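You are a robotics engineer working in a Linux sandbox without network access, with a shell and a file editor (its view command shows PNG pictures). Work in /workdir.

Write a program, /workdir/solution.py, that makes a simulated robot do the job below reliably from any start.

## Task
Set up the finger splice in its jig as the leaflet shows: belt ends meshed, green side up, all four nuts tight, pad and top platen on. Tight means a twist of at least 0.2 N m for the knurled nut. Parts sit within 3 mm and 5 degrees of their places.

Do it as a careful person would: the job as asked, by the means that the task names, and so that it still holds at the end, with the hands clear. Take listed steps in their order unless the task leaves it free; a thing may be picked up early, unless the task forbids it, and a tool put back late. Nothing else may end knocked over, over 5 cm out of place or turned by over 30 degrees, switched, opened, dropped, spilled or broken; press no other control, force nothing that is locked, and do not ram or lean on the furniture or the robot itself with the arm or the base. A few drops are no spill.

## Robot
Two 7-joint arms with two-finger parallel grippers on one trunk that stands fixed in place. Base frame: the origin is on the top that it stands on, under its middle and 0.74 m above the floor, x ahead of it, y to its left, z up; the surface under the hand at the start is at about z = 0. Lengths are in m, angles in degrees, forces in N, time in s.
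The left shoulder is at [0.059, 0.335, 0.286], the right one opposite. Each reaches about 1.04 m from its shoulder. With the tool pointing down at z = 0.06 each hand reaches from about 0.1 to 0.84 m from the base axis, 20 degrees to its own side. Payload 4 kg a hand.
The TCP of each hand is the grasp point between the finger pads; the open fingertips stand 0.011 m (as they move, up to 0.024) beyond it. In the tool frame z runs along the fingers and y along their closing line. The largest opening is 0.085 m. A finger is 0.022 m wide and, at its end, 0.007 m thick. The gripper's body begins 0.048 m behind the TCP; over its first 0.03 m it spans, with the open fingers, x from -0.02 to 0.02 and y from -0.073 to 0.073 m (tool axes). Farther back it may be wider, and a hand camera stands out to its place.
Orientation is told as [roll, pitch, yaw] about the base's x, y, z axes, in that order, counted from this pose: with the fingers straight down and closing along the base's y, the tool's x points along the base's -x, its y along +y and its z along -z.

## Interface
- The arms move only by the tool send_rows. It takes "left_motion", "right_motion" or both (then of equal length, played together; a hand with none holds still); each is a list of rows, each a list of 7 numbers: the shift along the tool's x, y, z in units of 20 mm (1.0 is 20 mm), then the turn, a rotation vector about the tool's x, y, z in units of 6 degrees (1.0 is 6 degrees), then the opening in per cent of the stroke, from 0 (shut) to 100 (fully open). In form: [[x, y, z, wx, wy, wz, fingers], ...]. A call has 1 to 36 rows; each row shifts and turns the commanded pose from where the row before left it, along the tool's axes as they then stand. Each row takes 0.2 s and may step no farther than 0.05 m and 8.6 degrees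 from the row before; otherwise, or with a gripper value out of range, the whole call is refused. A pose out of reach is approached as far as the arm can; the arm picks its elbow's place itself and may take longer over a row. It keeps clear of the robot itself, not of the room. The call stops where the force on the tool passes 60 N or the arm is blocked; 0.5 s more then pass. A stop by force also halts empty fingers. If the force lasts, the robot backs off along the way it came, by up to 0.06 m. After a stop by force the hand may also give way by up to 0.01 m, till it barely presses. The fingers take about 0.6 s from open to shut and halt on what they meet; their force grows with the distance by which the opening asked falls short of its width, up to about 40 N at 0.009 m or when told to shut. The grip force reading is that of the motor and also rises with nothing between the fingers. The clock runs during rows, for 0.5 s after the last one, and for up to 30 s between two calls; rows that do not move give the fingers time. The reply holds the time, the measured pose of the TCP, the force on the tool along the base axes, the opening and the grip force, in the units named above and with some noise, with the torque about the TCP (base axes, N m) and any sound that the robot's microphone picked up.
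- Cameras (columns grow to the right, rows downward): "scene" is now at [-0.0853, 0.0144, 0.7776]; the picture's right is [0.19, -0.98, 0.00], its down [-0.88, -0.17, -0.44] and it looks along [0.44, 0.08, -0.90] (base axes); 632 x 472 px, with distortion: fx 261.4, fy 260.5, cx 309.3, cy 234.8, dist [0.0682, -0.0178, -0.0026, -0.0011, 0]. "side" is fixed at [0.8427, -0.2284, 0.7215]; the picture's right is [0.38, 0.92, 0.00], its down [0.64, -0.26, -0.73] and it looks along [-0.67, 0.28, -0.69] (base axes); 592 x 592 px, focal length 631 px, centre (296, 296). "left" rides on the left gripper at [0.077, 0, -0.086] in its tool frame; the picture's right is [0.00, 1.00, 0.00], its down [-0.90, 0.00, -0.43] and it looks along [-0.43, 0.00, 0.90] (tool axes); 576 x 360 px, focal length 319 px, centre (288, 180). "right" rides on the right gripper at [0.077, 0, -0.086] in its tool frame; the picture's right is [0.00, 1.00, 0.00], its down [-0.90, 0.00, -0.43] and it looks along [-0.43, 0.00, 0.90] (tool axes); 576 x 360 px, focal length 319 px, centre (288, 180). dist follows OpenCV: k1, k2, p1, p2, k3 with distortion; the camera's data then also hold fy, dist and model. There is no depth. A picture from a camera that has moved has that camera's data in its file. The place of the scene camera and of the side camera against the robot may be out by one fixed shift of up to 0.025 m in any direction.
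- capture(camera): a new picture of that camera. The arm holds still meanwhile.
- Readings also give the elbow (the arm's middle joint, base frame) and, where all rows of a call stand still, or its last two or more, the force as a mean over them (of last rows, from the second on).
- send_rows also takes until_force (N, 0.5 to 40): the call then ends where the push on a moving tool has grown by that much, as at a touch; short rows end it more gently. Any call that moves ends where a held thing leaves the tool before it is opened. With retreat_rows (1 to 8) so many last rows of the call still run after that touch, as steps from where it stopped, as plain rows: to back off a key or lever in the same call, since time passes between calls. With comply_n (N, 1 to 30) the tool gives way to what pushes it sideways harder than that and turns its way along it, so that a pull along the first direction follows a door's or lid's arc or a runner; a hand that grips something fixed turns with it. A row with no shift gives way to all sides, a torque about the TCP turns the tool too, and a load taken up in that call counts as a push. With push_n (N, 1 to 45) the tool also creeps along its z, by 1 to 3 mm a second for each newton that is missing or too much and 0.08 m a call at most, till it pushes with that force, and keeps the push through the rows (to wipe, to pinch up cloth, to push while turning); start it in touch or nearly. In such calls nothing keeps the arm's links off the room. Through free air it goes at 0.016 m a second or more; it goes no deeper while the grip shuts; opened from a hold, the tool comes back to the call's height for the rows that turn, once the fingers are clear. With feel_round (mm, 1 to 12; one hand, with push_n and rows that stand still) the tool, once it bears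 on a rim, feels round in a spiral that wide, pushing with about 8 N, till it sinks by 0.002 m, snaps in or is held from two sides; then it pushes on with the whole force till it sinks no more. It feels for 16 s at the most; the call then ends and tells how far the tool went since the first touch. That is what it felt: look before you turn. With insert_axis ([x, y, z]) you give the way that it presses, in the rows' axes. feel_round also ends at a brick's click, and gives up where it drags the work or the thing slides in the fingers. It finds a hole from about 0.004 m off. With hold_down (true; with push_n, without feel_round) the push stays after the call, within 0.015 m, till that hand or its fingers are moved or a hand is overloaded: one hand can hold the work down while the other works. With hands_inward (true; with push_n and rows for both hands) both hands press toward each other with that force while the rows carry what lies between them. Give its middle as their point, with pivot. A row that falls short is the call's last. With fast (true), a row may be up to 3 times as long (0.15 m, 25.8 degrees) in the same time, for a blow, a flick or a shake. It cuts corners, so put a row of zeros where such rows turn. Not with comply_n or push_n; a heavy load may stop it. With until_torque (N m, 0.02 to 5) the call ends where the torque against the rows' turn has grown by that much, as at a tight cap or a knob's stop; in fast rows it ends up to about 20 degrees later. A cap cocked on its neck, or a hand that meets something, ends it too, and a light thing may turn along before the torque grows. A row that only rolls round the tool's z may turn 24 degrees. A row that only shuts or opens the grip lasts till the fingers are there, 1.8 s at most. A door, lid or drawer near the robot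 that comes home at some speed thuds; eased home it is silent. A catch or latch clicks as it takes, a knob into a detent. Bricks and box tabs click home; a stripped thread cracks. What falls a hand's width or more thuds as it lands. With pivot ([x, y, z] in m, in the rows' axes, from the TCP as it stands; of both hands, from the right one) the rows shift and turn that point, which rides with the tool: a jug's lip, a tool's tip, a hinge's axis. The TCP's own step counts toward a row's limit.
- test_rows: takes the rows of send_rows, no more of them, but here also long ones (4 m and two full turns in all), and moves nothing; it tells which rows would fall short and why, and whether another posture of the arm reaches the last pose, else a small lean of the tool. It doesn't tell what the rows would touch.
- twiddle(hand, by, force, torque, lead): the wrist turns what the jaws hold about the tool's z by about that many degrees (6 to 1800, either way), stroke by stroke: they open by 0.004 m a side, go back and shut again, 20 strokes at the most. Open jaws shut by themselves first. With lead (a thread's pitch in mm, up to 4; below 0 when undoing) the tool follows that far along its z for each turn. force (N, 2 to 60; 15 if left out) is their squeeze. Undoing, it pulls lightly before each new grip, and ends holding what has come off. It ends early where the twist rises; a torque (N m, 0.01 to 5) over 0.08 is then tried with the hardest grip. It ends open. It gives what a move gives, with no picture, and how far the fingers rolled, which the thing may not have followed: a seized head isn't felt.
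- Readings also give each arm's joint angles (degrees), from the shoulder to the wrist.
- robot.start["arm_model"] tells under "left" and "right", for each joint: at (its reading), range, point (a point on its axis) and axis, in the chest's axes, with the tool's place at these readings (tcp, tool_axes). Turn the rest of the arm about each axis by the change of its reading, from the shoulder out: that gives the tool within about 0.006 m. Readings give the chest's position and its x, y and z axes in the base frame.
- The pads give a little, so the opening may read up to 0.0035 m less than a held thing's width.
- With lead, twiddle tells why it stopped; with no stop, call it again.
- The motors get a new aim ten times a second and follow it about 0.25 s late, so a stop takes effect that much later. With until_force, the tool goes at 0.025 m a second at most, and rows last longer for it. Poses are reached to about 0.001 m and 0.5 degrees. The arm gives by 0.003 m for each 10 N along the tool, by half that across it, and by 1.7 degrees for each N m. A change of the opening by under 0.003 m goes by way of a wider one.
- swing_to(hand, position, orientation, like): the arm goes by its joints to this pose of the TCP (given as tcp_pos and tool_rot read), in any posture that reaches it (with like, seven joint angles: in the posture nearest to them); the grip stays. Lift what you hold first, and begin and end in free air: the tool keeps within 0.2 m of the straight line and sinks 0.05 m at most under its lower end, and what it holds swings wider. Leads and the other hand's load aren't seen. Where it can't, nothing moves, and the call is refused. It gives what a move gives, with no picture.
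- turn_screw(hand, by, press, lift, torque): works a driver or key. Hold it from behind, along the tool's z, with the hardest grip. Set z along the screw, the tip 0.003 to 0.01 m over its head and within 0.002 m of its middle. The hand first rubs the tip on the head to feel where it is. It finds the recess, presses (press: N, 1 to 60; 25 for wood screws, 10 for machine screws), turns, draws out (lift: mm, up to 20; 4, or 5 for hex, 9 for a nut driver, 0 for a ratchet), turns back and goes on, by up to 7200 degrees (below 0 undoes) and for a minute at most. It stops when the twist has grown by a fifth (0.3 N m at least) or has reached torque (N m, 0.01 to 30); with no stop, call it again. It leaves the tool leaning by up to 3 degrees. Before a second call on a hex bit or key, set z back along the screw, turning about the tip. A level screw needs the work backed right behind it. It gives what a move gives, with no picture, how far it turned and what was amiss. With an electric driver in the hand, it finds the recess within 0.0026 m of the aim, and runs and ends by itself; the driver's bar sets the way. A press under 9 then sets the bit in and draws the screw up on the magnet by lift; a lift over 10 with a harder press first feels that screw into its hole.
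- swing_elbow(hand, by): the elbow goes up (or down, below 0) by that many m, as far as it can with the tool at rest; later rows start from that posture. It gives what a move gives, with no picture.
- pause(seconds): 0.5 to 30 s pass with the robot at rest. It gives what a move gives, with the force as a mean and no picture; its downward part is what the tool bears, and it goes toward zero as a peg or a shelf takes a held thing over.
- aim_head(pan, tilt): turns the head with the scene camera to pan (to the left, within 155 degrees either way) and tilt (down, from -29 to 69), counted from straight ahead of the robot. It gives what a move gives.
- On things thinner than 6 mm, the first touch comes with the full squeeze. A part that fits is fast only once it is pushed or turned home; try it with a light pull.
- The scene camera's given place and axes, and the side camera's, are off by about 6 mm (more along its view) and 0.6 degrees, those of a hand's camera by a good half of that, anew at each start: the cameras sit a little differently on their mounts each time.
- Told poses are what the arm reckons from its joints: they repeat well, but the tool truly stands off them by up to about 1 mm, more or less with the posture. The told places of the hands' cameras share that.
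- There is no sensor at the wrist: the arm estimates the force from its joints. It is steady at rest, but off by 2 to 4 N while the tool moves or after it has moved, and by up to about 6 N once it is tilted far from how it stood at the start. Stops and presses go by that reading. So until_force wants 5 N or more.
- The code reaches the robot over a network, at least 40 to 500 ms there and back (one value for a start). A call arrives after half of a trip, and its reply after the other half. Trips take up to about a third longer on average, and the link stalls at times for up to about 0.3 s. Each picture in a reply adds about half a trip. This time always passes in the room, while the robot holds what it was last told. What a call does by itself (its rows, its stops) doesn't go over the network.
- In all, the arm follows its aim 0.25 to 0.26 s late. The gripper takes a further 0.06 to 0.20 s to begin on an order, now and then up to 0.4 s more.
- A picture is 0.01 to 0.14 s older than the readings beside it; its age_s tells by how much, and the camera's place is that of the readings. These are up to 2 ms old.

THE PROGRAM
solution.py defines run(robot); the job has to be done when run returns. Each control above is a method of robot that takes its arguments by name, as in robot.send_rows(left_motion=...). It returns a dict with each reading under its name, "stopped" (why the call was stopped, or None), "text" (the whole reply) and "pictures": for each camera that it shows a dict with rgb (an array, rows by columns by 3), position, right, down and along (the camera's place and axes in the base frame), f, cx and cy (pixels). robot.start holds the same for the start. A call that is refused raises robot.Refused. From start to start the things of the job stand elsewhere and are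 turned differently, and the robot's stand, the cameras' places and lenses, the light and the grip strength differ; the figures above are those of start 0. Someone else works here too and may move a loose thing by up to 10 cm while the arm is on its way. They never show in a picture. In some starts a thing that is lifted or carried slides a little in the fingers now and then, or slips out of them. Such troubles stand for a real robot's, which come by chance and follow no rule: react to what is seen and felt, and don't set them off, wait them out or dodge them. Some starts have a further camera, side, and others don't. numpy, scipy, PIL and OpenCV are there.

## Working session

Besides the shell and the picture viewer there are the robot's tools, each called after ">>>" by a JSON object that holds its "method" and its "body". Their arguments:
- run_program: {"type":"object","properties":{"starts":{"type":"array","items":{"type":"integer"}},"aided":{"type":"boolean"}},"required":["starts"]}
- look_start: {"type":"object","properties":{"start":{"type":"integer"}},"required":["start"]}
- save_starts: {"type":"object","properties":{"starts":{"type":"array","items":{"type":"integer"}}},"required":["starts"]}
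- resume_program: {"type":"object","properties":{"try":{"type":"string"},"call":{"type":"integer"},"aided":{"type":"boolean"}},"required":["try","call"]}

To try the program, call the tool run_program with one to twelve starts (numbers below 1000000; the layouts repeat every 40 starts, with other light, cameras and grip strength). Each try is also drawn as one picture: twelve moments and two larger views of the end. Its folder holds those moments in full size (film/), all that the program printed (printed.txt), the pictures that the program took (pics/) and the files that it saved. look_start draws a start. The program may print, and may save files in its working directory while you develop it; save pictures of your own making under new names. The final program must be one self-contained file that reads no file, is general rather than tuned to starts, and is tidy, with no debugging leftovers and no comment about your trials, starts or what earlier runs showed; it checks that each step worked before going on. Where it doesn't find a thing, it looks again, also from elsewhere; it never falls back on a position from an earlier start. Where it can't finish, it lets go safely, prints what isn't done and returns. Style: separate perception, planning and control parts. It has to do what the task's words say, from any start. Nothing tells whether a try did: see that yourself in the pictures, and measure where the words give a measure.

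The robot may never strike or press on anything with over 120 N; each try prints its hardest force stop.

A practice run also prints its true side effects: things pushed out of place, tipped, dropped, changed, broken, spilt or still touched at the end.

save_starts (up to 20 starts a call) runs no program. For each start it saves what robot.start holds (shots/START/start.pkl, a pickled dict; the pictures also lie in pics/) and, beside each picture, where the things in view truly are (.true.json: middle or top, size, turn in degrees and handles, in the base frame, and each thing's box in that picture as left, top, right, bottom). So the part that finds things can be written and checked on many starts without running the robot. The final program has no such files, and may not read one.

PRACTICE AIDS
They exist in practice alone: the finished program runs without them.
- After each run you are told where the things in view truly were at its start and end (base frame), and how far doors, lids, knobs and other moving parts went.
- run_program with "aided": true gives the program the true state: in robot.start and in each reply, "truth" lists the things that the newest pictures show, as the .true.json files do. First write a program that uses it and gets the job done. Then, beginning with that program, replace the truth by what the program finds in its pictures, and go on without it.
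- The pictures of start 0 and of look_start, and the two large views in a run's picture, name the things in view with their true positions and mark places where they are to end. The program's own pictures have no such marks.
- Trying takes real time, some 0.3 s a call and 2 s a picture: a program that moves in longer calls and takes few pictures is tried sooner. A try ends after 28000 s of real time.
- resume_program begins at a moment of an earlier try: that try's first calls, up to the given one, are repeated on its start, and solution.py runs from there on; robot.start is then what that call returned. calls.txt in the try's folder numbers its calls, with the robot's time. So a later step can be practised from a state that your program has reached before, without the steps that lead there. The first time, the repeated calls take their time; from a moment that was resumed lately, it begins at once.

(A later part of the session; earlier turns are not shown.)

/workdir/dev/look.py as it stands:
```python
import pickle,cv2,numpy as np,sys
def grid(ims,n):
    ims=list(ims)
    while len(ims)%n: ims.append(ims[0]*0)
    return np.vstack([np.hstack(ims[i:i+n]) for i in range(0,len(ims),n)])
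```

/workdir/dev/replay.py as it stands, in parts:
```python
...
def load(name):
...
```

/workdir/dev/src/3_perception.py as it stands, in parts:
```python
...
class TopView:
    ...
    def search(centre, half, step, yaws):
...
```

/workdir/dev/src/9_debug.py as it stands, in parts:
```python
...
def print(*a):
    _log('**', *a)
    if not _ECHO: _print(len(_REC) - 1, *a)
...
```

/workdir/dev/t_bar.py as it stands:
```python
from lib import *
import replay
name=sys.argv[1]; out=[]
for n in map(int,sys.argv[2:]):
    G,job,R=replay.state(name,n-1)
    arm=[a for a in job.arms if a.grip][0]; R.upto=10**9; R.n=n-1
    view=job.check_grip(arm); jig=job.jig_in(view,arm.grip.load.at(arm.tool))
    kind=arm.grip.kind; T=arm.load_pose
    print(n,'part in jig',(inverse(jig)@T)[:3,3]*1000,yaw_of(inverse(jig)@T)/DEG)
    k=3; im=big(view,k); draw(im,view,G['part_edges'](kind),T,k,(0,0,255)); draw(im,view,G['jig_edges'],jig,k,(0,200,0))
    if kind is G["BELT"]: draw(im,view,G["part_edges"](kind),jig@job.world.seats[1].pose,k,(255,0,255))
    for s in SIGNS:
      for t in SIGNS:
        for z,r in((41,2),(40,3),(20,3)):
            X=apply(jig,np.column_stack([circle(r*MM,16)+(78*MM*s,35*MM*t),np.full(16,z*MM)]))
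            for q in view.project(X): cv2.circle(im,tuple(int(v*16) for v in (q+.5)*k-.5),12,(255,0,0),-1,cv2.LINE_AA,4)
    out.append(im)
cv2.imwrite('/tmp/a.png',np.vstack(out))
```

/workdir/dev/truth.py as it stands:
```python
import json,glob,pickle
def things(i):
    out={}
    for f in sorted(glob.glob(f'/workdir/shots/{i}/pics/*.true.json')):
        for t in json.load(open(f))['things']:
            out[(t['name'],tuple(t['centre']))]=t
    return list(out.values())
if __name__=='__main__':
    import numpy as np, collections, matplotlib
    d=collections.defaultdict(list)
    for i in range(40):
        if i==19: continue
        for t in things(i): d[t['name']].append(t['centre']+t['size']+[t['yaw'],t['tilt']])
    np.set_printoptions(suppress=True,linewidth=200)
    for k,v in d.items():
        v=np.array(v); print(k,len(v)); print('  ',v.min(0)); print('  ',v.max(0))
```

```bash
cd /workdir/dev; python3 t_calls.py 012_start8 105 114 | cut -c1-230; python3 - <<'E'
from lib import *
import replay
out=[]
for name,ns in (('012_start8',(108,114)),('012_start1',(134,142))):
    rec=replay.load(name); row=[]
    for n in ns:
        c,k,r=rec[n]; f=r['pictures'][k['camera']]['file']; im=cv2.imread(f); row.append(cv2.resize(im,None,fx=1.6,fy=1.6,interpolation=cv2.INTER_CUBIC))
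    out.append(np.hstack(row))
cv2.imwrite('/tmp/a.png',np.vstack(out))
E
```

```text
{'left': array([ 75.2 ,   0.18, -86.86]), 'right': array([ 76.9 ,  -0.43, -86.5 ])}
105   look       [323.41  11.29  94.07   0.     0.66  90.44]
106 send   180.3 [321.4  10.3  93.9   0.    0.4  90.5] rows 2 asked [-0.59 -1.63 -0.01  0.07 -0.45 -0.11] err [-1.42  0.65 -0.17] F [ 2.4  0.  -0.5] w 0.04  
107 send   183.0 [321.4  11.3  53.    0.1   0.   90. ] rows 10 asked [ -0.19   0.37 -41.75  -0.03   0.05  -0.21] err [0.19 0.63 0.85] F [ 0.4 -0.6  0.4] w 0.04 10 
108   look       [323.19  10.22  53.03   0.16  -0.15  89.97]
109 send   184.3 [321.3  11.1  53.    0.    0.6  90.5] rows 2 asked [-0.5  -0.23 -0.44 -0.11  0.53  0.28] err [-1.39  1.11  0.41] F [ 0.2 -0.5  1.2] w 0.04  
110 send   186.7 [321.   10.7  42.5  -0.3  -0.3  90.4] rows 8 asked [ -0.4   -0.03 -12.94  -0.01  -0.07  -0.22] err [ 0.1  -0.37  2.44] F [ 0.3 -1.5  2.6] w 0.04 9 stopped in row 8 (left hand): 
111 send   187.8 [321.2  13.4  42.6  -0.3  -0.3  90.5] rows 2 asked [-0.01  2.77  0.34  0.    0.    0.  ] err [ 0.21 -0.07 -0.24] F [0.  0.1 1.5] w 0.04  
112 send   189.2 [321.   13.2  42.5  -0.3  -0.3  90.4] rows 3 asked [0. 0. 0. 0. 0. 0.] err [-0.2 -0.2 -0.1] F [-0.5 -0.3  0.6] w 0.0488  
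113 send   190.4 [321.3  13.2  93.1  -0.3  -0.3  90.4] rows 3 asked [ 0.  0. 50.  0.  0.  0.] err [0.3 0.  0.6] F [0.5 1.3 0.4] w 0.0488  
114   look       [322.77  11.91  93.15  -0.25  -0.54  90.37]
```

View /tmp/a.png

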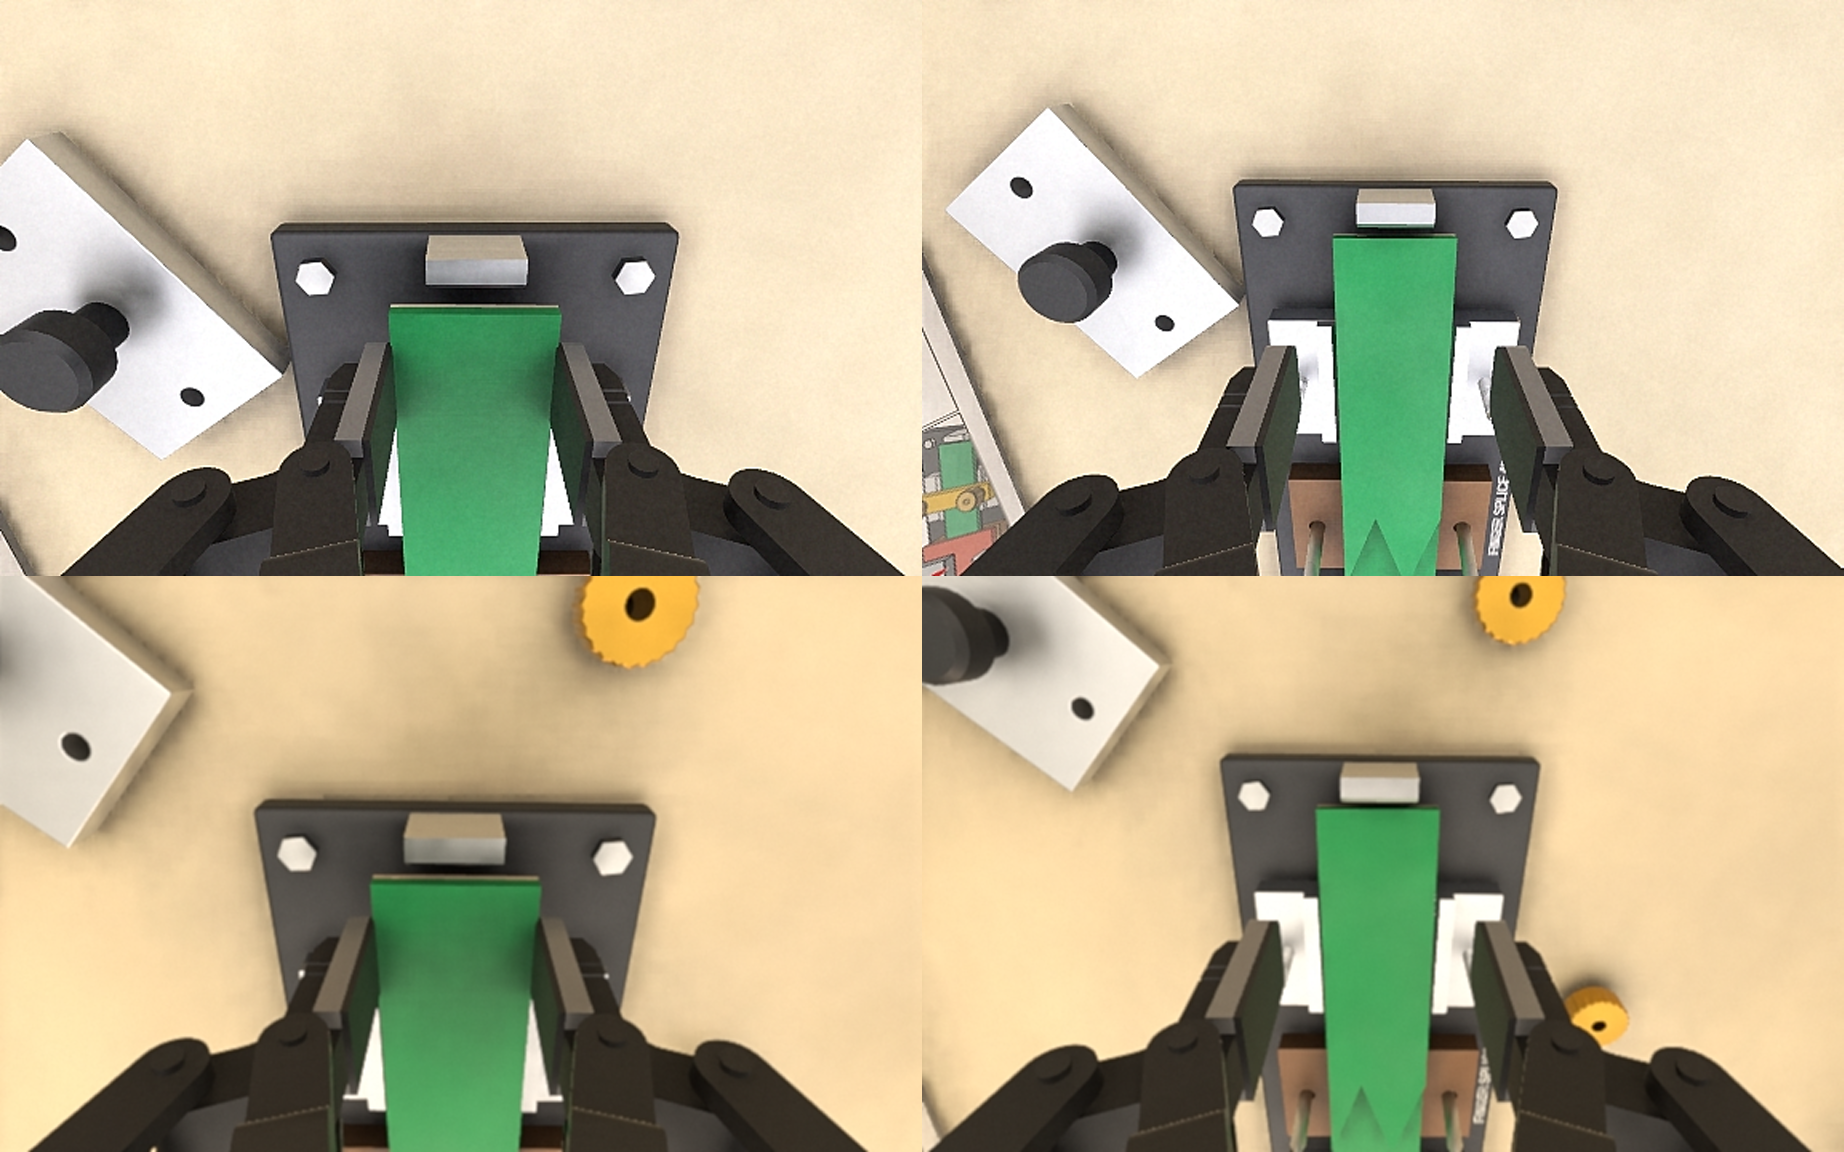

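```bash
cd /workdir; ls runs/012_start8 | head -20; ls runs/012_start8/film | head -20; cat runs/012_start8/*.json 2>/dev/null | head -c 1500; cd dev; python3 t_calls.py 012_start1 78 105 | cut -c1-200
```

```text
calls.txt
film
film.png
log.txt
pics
printed.txt
rec.pkl
solution.py
00_0s.png
01_43s.png
02_93s.png
03_140s.png
04_201s.png
05_314s.png
06_572s.png
07_1019s.png
08_1161s.png
09_1299s.png
10_1563s.png
11_1700s.png
{'left': array([ 75.25,  -0.05, -87.07]), 'right': array([ 77.  ,  -0.55, -86.37])}
78 send   130.4 [318.8  49.3  91.5  -0.3   0.1  90. ] rows 8 asked [ -22.13 -229.8    -1.58   -0.12   -0.09    0.49] err [-2.13  1.17  0.73] F [0.6 0.8 0.7] w 0.04  
79   look       [320.32  47.42  91.29  -0.28  -0.04  90.04]
80 send   131.5 [319.8  51.5  90.8  -0.3   0.   89.5] rows 2 asked [ 0.64  1.89  0.    0.24  0.07 -0.28] err [-1.17  2.19 -0.5 ] F [-1.   1.1 -0.4] w 0.04  
81 send   133.9 [318.6  51.8  51.5   0.2   0.   89.5] rows 9 asked [ -0.36  -0.31 -39.62   0.24   0.17   0.22] err [-0.84  0.61  0.32] F [ 1.  -0.8  0.5] w 0.04 10 
82   look       [320.31  49.98  51.83   0.18  -0.15  89.52]
83 send   135.0 [319.7  52.8  49.2   0.1   0.5  89.9] rows 2 asked [ 0.72  1.26 -2.21 -0.12  0.24  0.14] err [-1.33  1.56 -0.43] F [-0.9  0.3  1.7] w 0.04  
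84 send   136.0 [319.7  52.7  49.1   0.1  -0.1  89.9] rows 2 asked [-0.38  0.25  0.09 -0.02 -0.26 -0.26] err [ 0.38 -0.35 -0.19] F [0.6 1.2 0.6] w 0.04  
85 send   136.9 [318.7  53.   49.    0.1   0.4  89.4] rows 2 asked [-0.38  0.35  0.19 -0.02  0.34 -0.26] err [-0.62 -0.05 -0.29] F [0.1 0.  0.5] w 0.04  
86 send   138.4 [318.7  53.3  49.    0.1   0.3  89.4] rows 8 asked [  0.62   0.05 -12.21  -0.02  -0.16   0.24] err [-0.62  0.25 12.21] F [ 0.4 -1.3  0.3] w 0.04 9 stopped in row 4 (left hand): 
87 send   139.3 [318.8  53.1  49.    0.1   0.3  89.4] rows 2 asked [0. 0. 0. 0. 0. 0.] err [ 0.1 -0.2  0. ] F [-0.3 -1.   0.5] w 0.04  
88   look       [320.25  51.43  49.26   0.16   0.21  89.43]
89 send   140.5 [320.1  54.   49.3   0.1   0.3  89.9] rows 2 asked [ 0.42  0.53 -0.5  -0.13 -0.27  0.26] err [-0.57  2.04  0.55] F [-0.8  1.3  0. ] w 0.04  
90 send   141.4 [318.9  53.6  48.9   0.   -0.3  89.4] rows 2 asked [-0.88 -0.37 -0.8  -0.13 -0.27 -0.24] err [-0.32 -0.03  0.4 ] F [-0.7 -0.7  2.7] w 0.04  
91 send   142.7 [318.6  54.1  48.9   0.   -0.4  89.4] rows 8 asked [  0.32   0.03 -12.9   -0.03   0.33   0.26] err [-0.62  0.47 12.9 ] F [-0.6  0.9  1.3] w 0.04 9 stopped in row 4 (left hand): 
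92 send   143.7 [318.6  52.9  48.9   0.   -0.3  89.4] rows 2 asked [0. 0. 0. 0. 0. 0.] err [ 0.  -1.2  0. ] F [-0.2 -0.4  1.1] w 0.04  
93   look       [320.09  51.33  49.04   0.01  -0.38  89.44]
94 send   144.9 [319.7  54.1  48.8   0.   -0.3  89.9] rows 2 asked [ 0.99  0.23 -0.33 -0.01 -0.15  0.19] err [-1.38  2.54  0.1 ] F [-1.2  0.   0.5] w 0.04  
95 send   145.8 [319.8  52.8  48.9   0.   -0.5  89.4] rows 2 asked [-0.11 -0.97 -0.23 -0.01 -0.15 -0.31] err [ 0.21 -0.33  0.33] F [0.7 0.2 3.1] w 0.04  
96 send   147.1 [319.7  52.4  48.9   0.   -0.6  89.5] rows 8 asked [ -0.21   0.33 -12.83  -0.01   0.05   0.19] err [ 0.11 -0.73 12.83] F [-0.3 -1.4  0.9] w 0.04 9 stopped in row 4 (left hand): 
97 send   148.0 [319.8  52.7  48.9   0.   -0.7  89.5] rows 2 asked [0. 0. 0. 0. 0. 0.] err [0.1 0.3 0. ] F [-0.6 -1.4  0.1] w 0.04  
98   look       [321.13  51.21  48.75  -0.01  -0.77  89.5 ]
99 send   149.5 [319.4  53.2  49.1  -0.4  -0.2  89.5] rows 7 asked [ -0.33  -0.1  -11.88  -0.1    0.2   -0.04] err [-1.41  2.09 12.23] F [-1.2  1.8  1.2] w 0.04 9 stopped in row 4 (left hand): 
100 send   150.5 [319.4  53.2  49.1  -0.4  -0.3  89.5] rows 2 asked [ 0.   0.  -0.2  0.   0.   0. ] err [0.  0.  0.2] F [-0.6  0.8  0.4] w 0.04  
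101   look       [320.62  51.33  49.14  -0.36  -0.39  89.53]
102 send   151.7 [319.3  50.9  49.9   0.1  -0.4  89.5] rows 2 asked [ 0.29 -1.6   0.91  0.29 -0.15  0.11] err [-1.61  1.17 -0.15] F [ 0.2 -1.1 -0.6] w 0.04  
103 send   152.6 [320.4  51.8  49.6  -0.2  -0.4  89.9] rows 2 asked [ 0.38  0.71  0.12 -0.21 -0.05  0.11] err [ 0.72  0.19 -0.42] F [-0.3 -0.3 -0.4] w 0.04  
104 send   153.6 [319.2  51.9  50.4  -0.2  -0.4  89.4] rows 2 asked [-0.72 -0.19  0.42  0.09 -0.05 -0.29] err [-0.48  0.29  0.38] F [ 0.2  0.6 -0.6] w 0.04  
105 send   155.7 [319.9  50.8  41.9   0.    0.1  89.5] rows 8 asked [  0.48  -0.29 -12.88   0.09  -0.05   0.21] err [ 0.22 -0.81  4.38] F [ 0.8 -1.   1.7] w 0.04 9 stopped in row 8 (left hand): 
```

```bash
cd /workdir/dev; sed -n '/fill ===== belt/,+75p' ../runs/012_start1/log.txt | head -62 | cut -c1-130; python3 t_bar.py 012_start1 88
```

```text
 63   110  fill ===== belt end real 140
 65   112   plan_now = left seat [346.2 217.8  14.    0.    0.  -90. ] lean 0 play 0.007 at [-58.   0.  22.] legs 1 [ 76.  36.  20
 67   116   note = 0.17 [('belt ', 266, 221, 14), ('belt ', 340, 220, 14)]
 68   116   plan_now = left seat [340.9 221.   14.    0.    0.  -90.2] lean 0 play 0.007 at [-58.   0.  22.] legs 1 [ -4.  22. -18
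 70   123   feel = False [-0.2  0.4  0.1]
 71   123   best_fit = [-0.2 -0.   0.1  0.   0.  -0.1] 0.99 81
 73   125   shut = True 0.04
 74   126   feel = False [-0.7 -0.6 -0.7]
 76   128   fit_held = [ 0.5  0.2  0.6 -0.  -0.2  0.1] 0.98 59
 79   130   fit_held = [ 0.7 -0.   0.3  0.   0.4 -0. ] 1.0 60
 79   130   fit_jig = [ 0.7  0.7  0.2 -0.1 -0.  -0.2] 1.0 110
 81   134   feel = False [-0.8  0.6  0.3]
 82   134   fit_held = [ 1.7  0.3  1.7 -0.   0.1  0.1] 0.87 52
 82   134   fit_jig = [ 0.8  0.7 -0.   0.1 -0.  -0.2] 1.0 104
 86   138   feel = True [-0.6  0.2 12.2]
 86   138   lower = False [-0.6  0.2  9.7]
 88   139   fit_held = [ 0.5  0.1  0.8 -0.  -0.2 -0. ] 0.87 52
 88   139   fit_jig = [ 1.   0.6 -0.2  0.  -0.1 -0.2] 1.0 105
 91   143   feel = True [-0.6  0.5 12.9]
 91   143   lower = False [-0.6  0.5 10.4]
 93   144   fit_held = [-0.   0.1  0.5 -0.  -0.4  0.1] 0.87 52
 93   144   fit_jig = [ 0.7  0.7 -0.2  0.1 -0.1 -0.2] 1.0 106
 96   147   feel = True [ 0.1 -0.7 12.8]
 96   147   lower = False [ 0.1 -0.7 10.3]
 98   148   fit_held = [-0.8 -0.6 -0.7 -0.1 -0.1  0.2] 0.92 56
 98   148   fit_jig = [ 1.   0.5 -0.   0.  -0.1 -0.2] 1.0 105
 99   150   feel = True [-0.1  0.6 12.1]
 99   150   lower = False [-0.1  0.6  9.6]
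101   150   fit_held = [-0.4  0.2 -0.6 -0.   0.1 -0.2] 0.93 56
101   150   fit_jig = [ 1.   0.4 -0.1  0.1 -0.1 -0.2] 1.0 105
105   156   feel = True [ 0.2 -0.8  4.4]
105   156   lower = True [ 0.2 -0.8  1.9]
109   159   fit_jig = [ 0.9  0.9 -0.1 -0.   0.  -0.3] 1.0 121
109   159   best_fit = [-0.2  0.1  0.1  0.   0.  -0.2] 0.99 83
109   159   sits = True
109   159  fill ===== belt end real 223
112   165   plan_now = right seat [266.3 221.4  14.    0.    0.1 -90.1] lean 0 play 0.007 at [-58.   0.  22.] legs 1 [-48.  20.  2
114   171   note = 0.17 [('nut', 181, 131, 0, 10), ('belt ', 268, 220, 14)]
116   174   plan_now = right seat [268.1 220.6  14.   -0.   -0.  -89.9] lean 0 play 0.007 at [-58.   0.  22.] legs 1 [ 63.  58. -2
118   178   feel = False [ 0.6 -0.8  0.4]
119   178   best_fit = [-0.7  0.2  0.  -0.   0.  -0.1] 1.0 78
122   182   shut = True 0.04
123   183   feel = False [-0.4 -0.2 -1.4]
125   184   fit_held = [-0.4 -0.4 -0.6  0.  -0.3 -0.5] 1.0 52
128   190   fit_held = [-0.7  0.1  0.9  0.   0.3  0.1] 1.0 51
128   190   fit_jig = [ 0.9 -0.6 -0.5  0.1 -0.1 -0.1] 1.0 35
130   194   feel = False [-0.5  0.9  0.7]
131   194   fit_held = [ 0.1 -0.2  0.  -0.  -0.1 -0.2] 1.0 51
131   194   fit_jig = [-0.  -0.7 -0.1 -0.  -0.1 -0.1] 1.0 26
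134   196   fit_held = [-0.1 -0.1  0.2 -0.  -0.1 -0. ] 1.0 51
134   196   fit_jig = [ 0.  -0.5 -0.1 -0.  -0.1 -0. ] 1.0 24
138   201   feel = True [0.4 0.5 3.4]
138   201   lower = True [0.4 0.5 0.9]
142   205   fit_jig = [ 1.  -0.4 -0.3 -0.1 -0.1 -0.1] 0.91 50
142   205   best_fit = [ 0.8 -0.9  0.  -0.   0.  -0.2] 0.44 64
142   205   sits = False
142   205   ** DEV: does not lie true
142   205  fill ===== clamp bar real 293
143   205   plan_now = right seat [460.6  -8.    0.    0.    0.   38. ] lean 0 play 0.007 at [ 0.  0. 27.] legs 1 [ 47.  21.  24. 
145   210   note = 0.17 [('clamp', 459, -6, 0), ('nut', 463, 87, 0)]
146   210   plan_now = right seat [459.7  -6.3  -0.    0.   -0.   37. ] lean 0 play 0.007 at [ 0.  0. 27.] legs 1 [ 32.  41. -10. 
148   215   feel = False [-0.1 -0.7 -0.1]
replay ends at 88: capture
88 part in jig [60.99  0.74 30.8 ] 179.7402872097784
```

View /tmp/a.png

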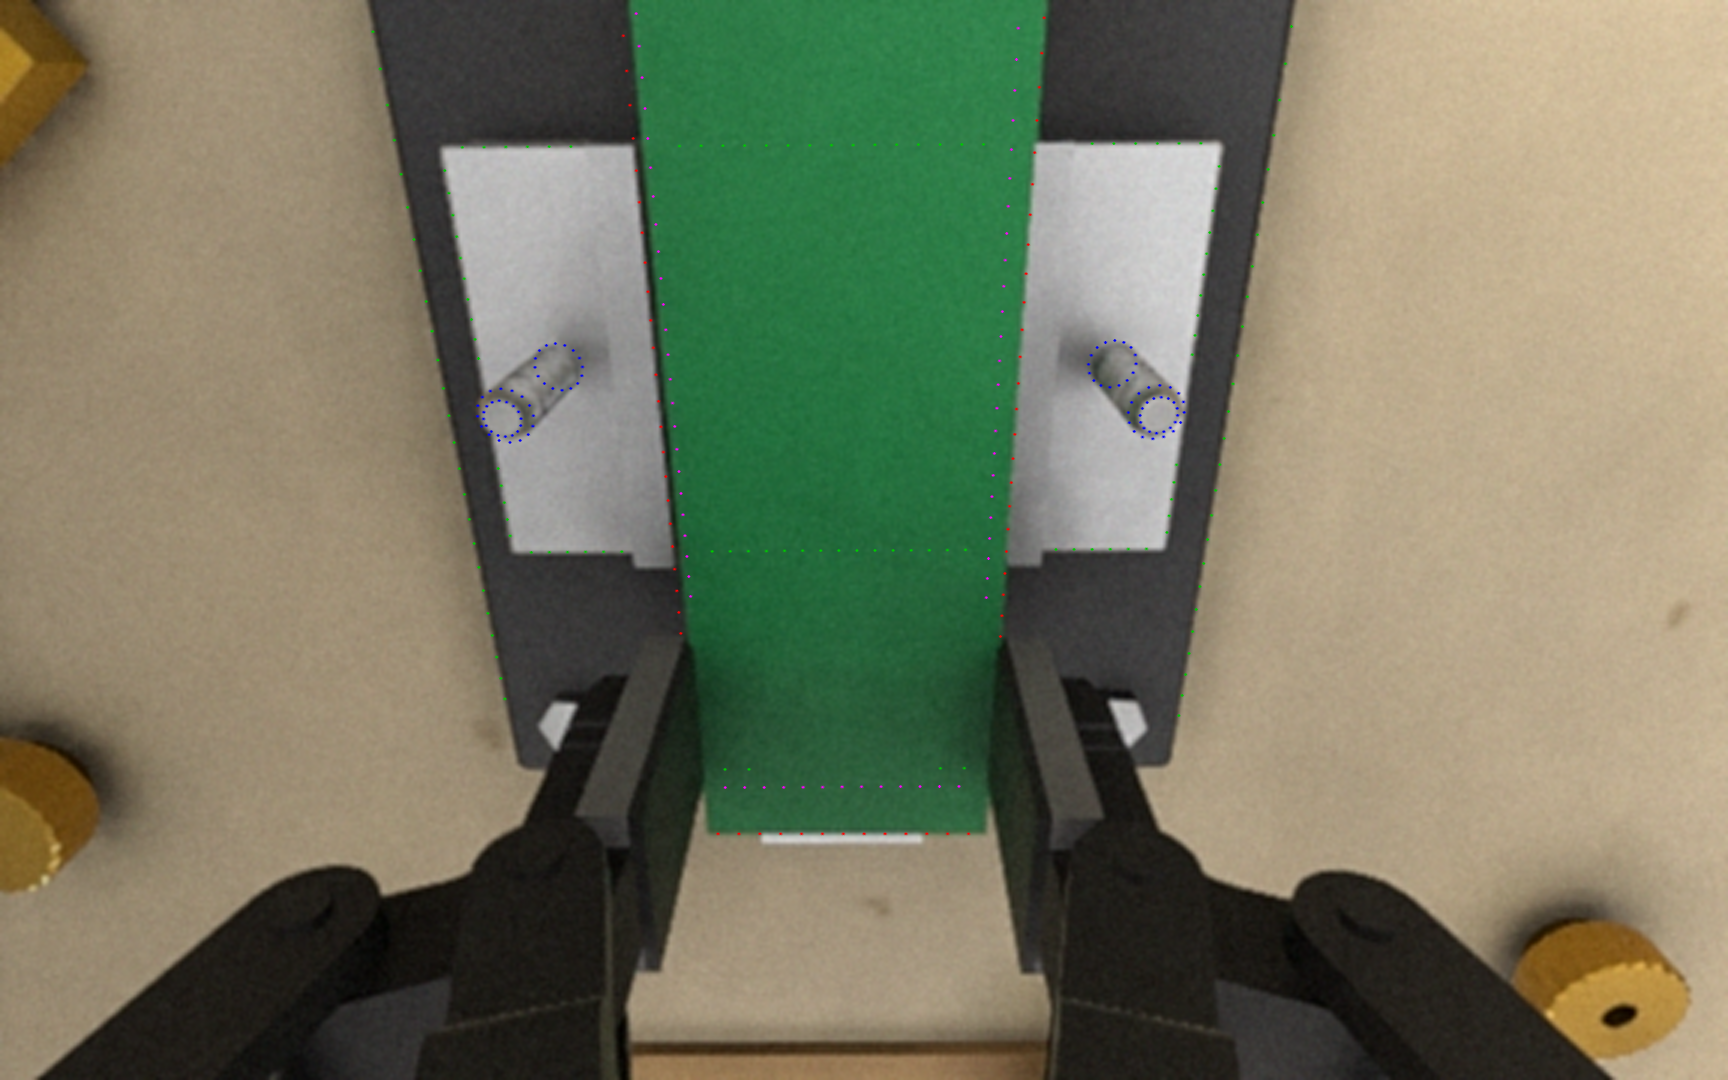

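```bash
cd /workdir/dev; python3 - <<'E'
from lib import *
import replay
out=[]
for name,ns in (('012_start8',(67,72)),('012_start1',(114,119))):
    rec=replay.load(name); row=[]
    for n in ns:
        c,k,r=rec[n]; f=r['pictures'][k['camera']]['file']; im=cv2.imread(f); row.append(cv2.resize(im,None,fx=1.5,fy=1.5,interpolation=cv2.INTER_CUBIC))
    out.append(np.hstack(row))
cv2.imwrite('/tmp/a.png',np.vstack(out))
E
grep -h "plan_now" ../runs/012_*/log.txt | grep " 14\.[0-9 ]" | grep -o "at \[[^]]*\]" | sort | uniq -c
python3 - <<'E'
import glob,re
for f in sorted(glob.glob('/workdir/runs/01[0-2]_*/log.txt')):
    kind=None
    for l in open(f):
        m=re.search(r'===== (\w+ ?\w*) real',l)
        if m: kind=m.group(1)
        m=re.search(r'fit_held = \[([^]]*)\] (\S+) (\d+)',l)
        if m:
            v=[float(x) for x in re.findall(r'-?\d+\.\d*',m.group(1))]
            if max(map(abs,v[:3]))>1.8 or max(map(abs,v[3:]))>2 or float(m.group(2))<0.7: print(f.split('/')[3],kind,l.strip()[:90])
E
```

```text
      3 at [ 0.  0. 22.]
      1 at [ 0.  0. 27.]
      3 at [ 0.  0. 29.]
      1 at [ 122.8 -117.1   -0.    -0.    -0.   148.3]
      1 at [ 240.  -362.3    0.    -0.    -0.     0. ]
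      1 at [ 440.4 -269.8    0.     0.     0.     0. ]
      2 at [ 8.  2. 31.]
     32 at [-58.   0.  22.]
      2 at [-60.   0.  24.]
      1 at [129.1 -93.    0.    0.    0.   14. ]
      1 at [218.2 271.4  14.1  -0.    0.  -89.7]
      1 at [218.6 271.4  14.1  -0.    0.  -89.2]
      1 at [222.3 274.9  14.    0.    0.  -90. ]
      1 at [224.9 269.7  14.    0.    0.  -90. ]
      1 at [241.8 370.4  14.1   0.    0.  -90.2]
      1 at [249.8 373.9  14.    0.    0.  -92. ]
      1 at [266.3 221.4  14.    0.    0.1 -90.1]
      1 at [267.6 321.2  14.    0.    0.  -90.2]
      1 at [267.6 370.9  14.    0.    0.  -90. ]
      1 at [268.   21.9  14.1  -0.1  -0.  -89.6]
      1 at [268.  421.9  14.   -0.    0.  -89.9]
      1 at [268.1 220.6  14.   -0.   -0.  -89.9]
      1 at [268.2 370.7  14.    0.    0.  -90. ]
      1 at [268.5 319.4  14.   -0.    0.  -90.7]
      1 at [268.5 320.3  14.   -0.    0.  -89.9]
      1 at [268.5 421.7  14.1  -0.    0.  -89.8]
      1 at [269.2 320.2  14.    0.    0.  -89.4]
      1 at [270.1  20.2  14.    0.    0.  -90. ]
      1 at [275.2 424.3  14.    0.    0.  -92. ]
      1 at [277.9 421.9  14.    0.    0.  -92. ]
      1 at [281.6 320.7  14.    0.    0.  -90.3]
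      1 at [282.4 320.6  14.    0.   -0.  -90.3]
      8 at [29.  0. 24.]
      1 at [292.4 271.4  14.1  -0.    0.  -89.7]
      1 at [292.5 271.4  14.1  -0.    0.  -89.3]
      1 at [296.7 272.4  14.    0.    0.  -90. ]
      1 at [296.8 267.2  14.    0.    0.  -92. ]
      1 at [333.7 396.7  -0.    0.   -0.   -0. ]
      1 at [340.9 221.   14.    0.    0.  -90.2]
      1 at [341.4 320.6  14.    0.    0.  -90.2]
      1 at [341.6  22.5  14.    0.   -0.  -90.3]
      1 at [341.9 320.9  14.    0.   -0.  -90.2]
      1 at [341.9 370.8  14.    0.    0.  -90. ]
      1 at [341.9 422.2  14.   -0.    0.  -89.9]
      1 at [342.   22.4  14.1  -0.    0.  -89.6]
      1 at [342.5 421.8  14.1  -0.    0.  -89.8]
      1 at [343.3 367.6  14.    0.    0.  -90. ]
      1 at [343.5 321.1  14.    0.    0.  -89.4]
      1 at [344.5 316.8  14.    0.    0.  -90. ]
      1 at [346.2 217.8  14.    0.    0.  -90. ]
      1 at [346.6 320.   14.    0.    0.  -90. ]
      1 at [346.6 322.   14.    0.    0.  -90. ]
      1 at [349.8 419.4  14.    0.    0.  -92. ]
      1 at [352.  424.3  14.    0.    0.  -90. ]
      1 at [433.9 -25.5   0.   -0.    0.   14.6]
      1 at [435.5 -24.8   0.    0.    0.   14. ]
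012_start0 belt end 101   154   fit_held = [ 0.1 -0.8  3.3 -0.6 -2.3 -0.5] 0.93 39
012_start2 lower platen 52   109   fit_held = [-0.3 -0.  -3.6 -0.  -0.   0.1] 1.0 110
012_start22 belt end 91   142   fit_held = [ 1.8 -0.6 -2.6  0.8  4.  -0.9] 0.88 51
012_start22 belt end 95   146   fit_held = [-2.8 -0.9 -1.6  0.1 -0.8  0. ] 0.95 55
012_start3 belt end 101   163   fit_held = [-0.   0.1 -0.2 -0.1  3.3 -0. ] 0.89 89
012_start4 belt end 103   168   fit_held = [ 2.1 -0.2  0.9 -0.1  1.7  0.3] 0.97 59
012_start4 belt end 121   184   fit_held = [-2.6 -0.9 -1.5  0.1 -2.2 -0.2] 1.0 62
012_start8 nut 633  1437   fit_held = [-0.9 -3.1  0.1 -0.   0.  -0. ] 0.81 29
012_start8 nut 643  1462   fit_held = [-0.2  1.1  4.2 -0.8  0.9 -0. ] 0.92 33
012_start8 nut 719  1576   fit_held = [ 0.2  1.6  2.3 -0.7  0.9 -0. ] 0.94 34
012_start9 belt end 102   166   fit_held = [-0.   0.3 -3.1 -0.1  2.3  0.3] 0.98 54
012_start9 nut 507  1134   fit_held = [ 2.1  1.1  0.  -0.  -0.2  0. ] 0.81 29
```

View /tmp/a.png

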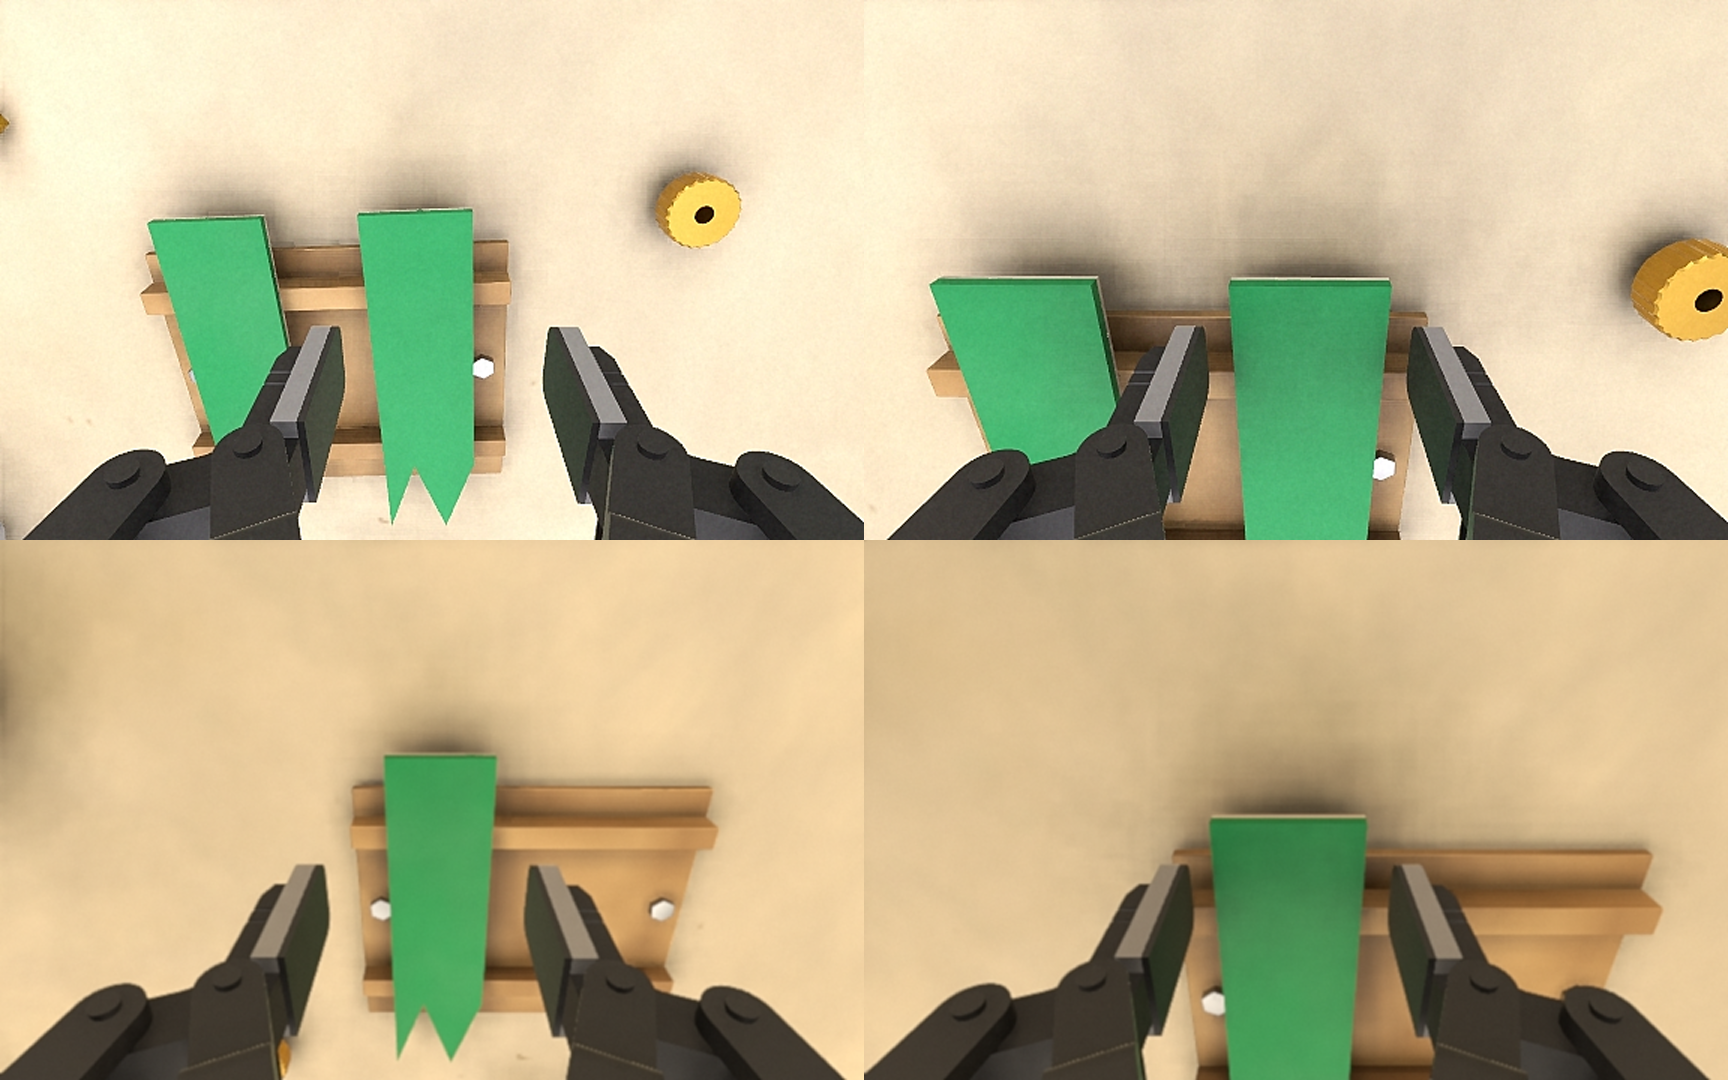

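```bash
cd /workdir/dev; for s in 2 4 7 22; do echo == $s; awk '/fill ===== belt/{n++} n==2' ../runs/012_start$s/log.txt | sed -n 1,26p | grep -v "note =" | cut -c1-260; done
```

```text
== 2
 84   163  fill ===== belt end real 203
 85   163   plan_now = left seat [267.6 321.2  14.    0.    0.  -90.2] lean 20 play 0.007 at [29.  0. 24.] legs 1 [ 27.  23.  -9. 128.   6.  29.  50.]
 89   176   plan_now = left seat [268.5 319.4  14.   -0.    0.  -90.7] lean 20 play 0.007 at [29.  0. 24.] legs 1 [  64.   23.   39.  141.    7.   30. -124.]
 91   181   feel = False [-0.2 -0.1 -0.2]
 92   181   best_fit = [-0.7 -0.2  0.1 -0.   0.   0.5] 1.0 113
 94   185   shut = True 0.0399
 95   186   feel = False [-0.1  0.4 -0.4]
 97   188   fit_held = [-1.   0.3 -0.2  0.1 -0.2 -0.5] 1.0 90
 99   192   ** Trying again: there is no way to carry the belt end.
100   193   feel = False [-0.3  0.1  0. ]
103   201   ** Trying again: there is no way to carry the belt end.
104   202   feel = False [ 0.   0.  -0.1]
107   210   ** Trying again: there is no way to carry the belt end.
108   211   feel = False [ 0.   0.  -0.1]
111   219   ** Trying again: there is no way to carry the belt end.
112   220   feel = False [ 0.   0.  -0.1]
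115   228   ** Trying again: there is no way to carry the belt end.
116   229   feel = False [ 0.   0.  -0.1]
119   237   ** Trying again: there is no way to carry the belt end.
120   239   feel = False [ 0.   0.  -0.1]
123   246   ** Trying again: there is no way to carry the belt end.
124   248   feel = False [ 0.   0.  -0.1]
127   255   ** Trying again: there is no way to carry the belt end.
128   257  feel = False [ 0.1 -1.   0.8]
131   264  ** Stopped, as the belt end could not be put in its place. Not done: belt end not in place, clamp bar not in place, clamp bar not in place, nut not in place, nut not in place, nut not in place, nut not in place, pad not in place, top platen not in p
== 4
 85   144  fill ===== belt end real 187
 86   144   plan_now = left seat [267.6 370.9  14.    0.    0.  -90. ] lean 10 play 0.007 at [-60.   0.  24.] legs 1 [ 17.  21. -12. 132.   9.  28.  54.]
 89   146   plan_now = left seat [268.2 370.7  14.    0.    0.  -90. ] lean 10 play 0.007 at [-60.   0.  24.] legs 1 [-56.  20. -24. 137.  -1.  30. 124.]
 91   152   feel = False [ 0.1 -0.3 -0.5]
 92   152   best_fit = [-0.7 -0.4  0.  -0.   0.   0. ] 0.99 85
 94   155   shut = True 0.0399
 95   157   feel = False [-0.1 -0.5  0.2]
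 97   158   fit_held = [ 0.4  0.3  0.6 -0.  -0.1  0.2] 1.0 61
100   164   fit_held = [-0.1 -0.   0.4 -0.  -0.3 -0. ] 1.0 61
100   164   fit_jig = [-0.9 -0.7 -0.3  0.1  0.1 -0.1] 1.0 118
102   168   feel = False [-0.2 -0.1  0.4]
103   168   fit_held = [ 2.1 -0.2  0.9 -0.1  1.7  0.3] 0.97 59
103   168   fit_jig = [-0.8 -1.1 -0.4  0.   0.  -0. ] 1.0 110
107   172   fit_held = [ 0.3  0.3  0.1  0.   0.3 -0.4] 0.98 60
107   172   fit_jig = [-0.7 -0.9 -0.3 -0.   0.  -0. ] 1.0 109
111   177   feel = True [ 0.9  0.9 13.1]
111   177   lower = False [ 0.9  0.9 10.6]
113   178   fit_held = [ 1.2  0.1  0.4  0.1  1.1 -0.5] 0.89 55
113   178   fit_jig = [-0.9 -0.9 -0.4  0.1  0.  -0. ] 1.0 110
117   181   fit_held = [ 0.  -0.1 -0.4  0.1  0.3 -0.1] 0.95 59
117   181   fit_jig = [-0.8 -0.9 -0.4  0.1  0.  -0.1] 1.0 110
121   184   fit_held = [-2.6 -0.9 -1.5  0.1 -2.2 -0.2] 1.0 62
121   184   fit_jig = [-0.7 -0.9 -0.5  0.1  0.  -0. ] 1.0 110
124   188   ** Trying again: the left arm did not get where it was sent.
125   191   feel = False [0.1 1.  0. ]
== 7
117   194  fill ===== belt end real 273
118   194   plan_now = left seat [269.2 320.2  14.    0.    0.  -89.4] lean 20 play 0.007 at [29.  0. 24.] legs 1 [ 27.  23. -10. 128.   9.  30.  47.]
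122   206   plan_now = left seat [268.5 320.3  14.   -0.    0.  -89.9] lean 20 play 0.007 at [29.  0. 24.] legs 1 [  57.   22.   30.  140.   13.   31. -131.]
124   211   feel = False [-0.5  0.3  0. ]
125   211   best_fit = [0.4 0.3 0.1 0.  0.  0. ] 1.0 115
127   214   shut = True 0.0402
128   215   feel = False [ 0.   1.1 -0.4]
130   217   fit_held = [-0.9  0.  -0.5  0.  -0.2  0.1] 1.0 92
132   219   ** Trying again: there is no way to carry the belt end.
133   221   feel = False [ 0.2 -0.3  0.4]
136   228   ** Trying again: there is no way to carry the belt end.
139   235   ** Trying again: there is no way to carry the belt end.
142   242   ** Trying again: there is no way to carry the belt end.
145   248   ** Trying again: there is no way to carry the belt end.
148   256   ** Trying again: there is no way to carry the belt end.
151   263   ** Trying again: there is no way to carry the belt end.
154   270   ** Trying again: there is no way to carry the belt end.
157   276  ** Stopped, as the belt end could not be put in its place. Not done: belt end not in place, clamp bar not in place, clamp bar not in place, nut not in place, nut not in place, nut not in place, nut not in place, pad not in place, top platen not in p
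157   276  END real 438 cpu 57
== 22
108   160  fill ===== belt end real 235
109   160   plan_now = left seat [281.6 320.7  14.    0.    0.  -90.3] lean 20 play 0.007 at [29.  0. 24.] legs 1 [ 31.  22.   3. 130. -14.  28.  75.]
113   172   plan_now = left seat [282.4 320.6  14.    0.   -0.  -90.3] lean 20 play 0.007 at [29.  0. 24.] legs 1 [  54.   22.   26.  138.   16.   32. -132.]
115   176   feel = False [ 0.  -0.5 -0.2]
116   176   best_fit = [ 0.3  0.2  0.1  0.   0.  -0. ] 1.0 119
118   179   shut = True 0.04
119   180   feel = False [-0.3 -0.5 -0.2]
121   182   fit_held = [-1.2 -0.4 -0.1  0.   0.1  0.8] 1.0 95
123   184   ** Trying again: there is no way to carry the belt end.
124   185   feel = False [0.6 0.1 0.2]
127   192   ** Trying again: there is no way to carry the belt end.
130   199   ** Trying again: there is no way to carry the belt end.
133   206   ** Trying again: there is no way to carry the belt end.
136   213   ** Trying again: there is no way to carry the belt end.
139   220   ** Trying again: there is no way to carry the belt end.
142   227   ** Trying again: there is no way to carry the belt end.
145   234   ** Trying again: there is no way to carry the belt end.
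148   241  ** Stopped, as the belt end could not be put in its place. Not done: belt end not in place, clamp bar not in place, clamp bar not in place, nut not in place, nut not in place, nut not in place, nut not in place, pad not in place, top platen not in p
148   241  END real 409 cpu 55
```

```bash
cd /workdir/dev; cut -c1-300 ../runs/012_start33/log.txt; cat t_plan.py lib.py
```

```text
  9    22  ** Stopped, as the right camera did not make out the jig. Not done: lower platen not in place, belt end not in place, belt end not in place, clamp bar not in place, clamp bar not in place, nut not in place, nut not in place, nut not in place, nut not in place, pad not in place, top platen
  9    22  END real 28 cpu 5
from lib import *
import sys
JIGS=pickle.load(open('jigs.pkl','rb'))
class FakeArm:
    def __init__(s,st,side):
        s.side=side; s.chain=Chain(st['arm_model'][side],pose(st['chest position'],np.transpose(st['chest axes'])))
        s.joints=s.chain.zero; s.tool=s.chain.tool; s.width=.085; s.parked=False
    @property
    def body(s): return gripper(s.width)
    def elbow_up(s):
        for k in range(60):
            T,pts,ax=s.chain.forward(s.joints); J=np.hstack([np.cross(ax,T[:3,3]-pts),ax]); n=np.linalg.svd(J.T)[2][-1]
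            g=(np.cross(ax[:3],pts[3]-pts[:3])[:,2]*n[:3]).sum()
            if abs(g)<2e-3: break
            t=s.chain.follow(s.joints+n*np.sign(g)*.05,[s.tool])
            if t is None: break
            s.joints=t[-1]
    def go(s,path):
        t=s.chain.follow(s.joints,path)
        if t is None: print('  stuck',(s.joints/DEG).round()); return
        s.joints=t[-1]; s.tool=path[-1]; s.parked=False
import os
VERB=os.environ.get('V')
def why(P,parts,seat,view):
    stops=P.free_stops(seat,view); print('  WHY',seat.kind.name,'seat',(P.world.jig@seat.pose)[:2,3],'stops',len(stops),np.unique(np.round([s[:2,3] for s in stops],2),axis=0).tolist())
    for arm in P.arms:
        S=P.space(arm); print('   ',arm.side,(arm.joints/DEG).round())
        for part in parts: print('      ',part.pose[:2,3],[sum(np.isfinite(S.grasp(part,g)[0]) for g in grips_of(part.kind,l*DEG)).item() for l in range(0,61,10)])
def run(i,seed=None):
    st=pickle.load(open(f'/workdir/shots/{i}/start.pkl','rb')); T=things(i); w=World(); w.jig=JIGS[i]
    w.leaflet=true_leaflet([t for t in T if t['name']=='leaflet'][0]); w.parts=[true_part(t) for t in T if t['name'] in NAMES]
    w.clutter=lambda *a:0.
    view=View(st['pictures']['scene']); f=find_jig(view,w.jig[:2,3],.06); sh=w.jig[:3,3]-f[:3,3]
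    view=View(st['pictures']['scene'],mount=inverse(view.told)@shifted(view.told,sh))
    arms=[FakeArm(st,h) for h in('left','right')]; P=Planner(w,arms); out=[]
    def park(a):
        if a.parked: return
        r=P.space(a).route(a.chain.parked)
        if r is None: out.append('NOPARK'); return
        a.go(sum(r,[])); a.parked=True
    for a in arms:
        a.go(line(a.tool,shifted(a.tool,UP*max(0,.4-a.tool[2,3])))); park(a)
    t0=time.time(); worst=0
    for seat in w.seats:
        for k in range(3):
            [a.elbow_up() for a in arms]; parts=w.loose(seat.kind); t1=time.time()
            if not parts: out.append('none'); break
            p=next(P.direct_plans(parts,seat),None) or next(P.fetch_plans(parts,seat,view),None); worst=max(worst,time.time()-t1)
            if p is None and VERB: why(P,parts,seat,view)
            if p is None: out.append(f'FAIL {seat.kind.name} {[(q.pose[:2,3],round(yaw_of(q.pose)/DEG)) for q in parts]}'); break
            for a in arms:
                if a is not p.arm: park(a)
            p.arm.go(p.path); p.arm.go(line(p.arm.tool,above(p.goal)@p.grip.hold)); p.arm.width=seat.kind.width+.008
            lean=round(slope_of(p.grip.hold)/DEG); extra=round(p.grip.cost-4*lean*DEG,2)
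            out.append(p.arm.side[0]+('' if p.seated else 'F')+(f'{lean}' if lean else '')+(f'+{extra}' if extra>.01 else '')+(f'~{len(p.approach)}' if len(p.approach)>1 else '')+('^' if max(f[2,3] for f in p.path[len(sum(p.approach,[])):])>.15 else ''))
            if p.seated: w.parts.remove(p.part); break
            p.part.pose=p.goal
        seat.filled=True
    for a in arms: park(a)
    print(i,' '.join(out),f'| {time.time()-t0:.0f}s worst {worst:.1f}',[(a.joints[[0,2,4]]/DEG).round() for a in arms],flush=True)
if __name__=='__main__':
    for i in (map(int,sys.argv[1:]) if sys.argv[1:] else IDS): run(i)
import sys,glob,pickle,json,time
sys.path.insert(0,'/workdir/dev')
for _f in sorted(glob.glob('/workdir/dev/src/[1-6]*.py')): exec(compile(open(_f).read(),_f,'exec'))
from truth import things
from look import grid
np.set_printoptions(precision=2,suppress=True,linewidth=200)
NAMES={'lower platen':LOWER_PLATEN,'fingered belt end':BELT,'clamp bar':BAR,'knurled nut':NUT,'silicone pad':PAD,'top platen':TOP_PLATEN}
def true_part(t):
    k=NAMES[t['name']]; return Part(k,level_pose(*t['centre'][:2],t['foot_top_z'][0],(t['yaw']+(0 if k is BELT else 90))*DEG))
def true_leaflet(t): return level_pose(*t['centre'][:2],0,(t['yaw']+90)*DEG)@pose((-.0965,0,0))
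IDS=[i for i in range(40) if i!=19]
def draw(im,view,edges,T,k=1.5,col=(0,0,255),cover=None):
    for rows in edges(apply(inverse(T),view.eye)).values():
        X=apply(T,rows[:,:3]); X=X[view.shows(X,cover)]
        for q in view.project(X): cv2.circle(im,tuple(int(v*16) for v in (q+.5)*k-.5),12,col,-1,cv2.LINE_AA,4)
def big(view,k=1.5): return cv2.resize(view.rgb[:,:,::-1],None,fx=k,fy=k,interpolation=cv2.INTER_CUBIC)
def pic(run,name):
    p=json.load(open(f'/workdir/runs/{run}/pics/{name}.json')); p['rgb']=cv2.imread(f'/workdir/runs/{run}/pics/{name}.png')[:,:,::-1].copy(); return p
```

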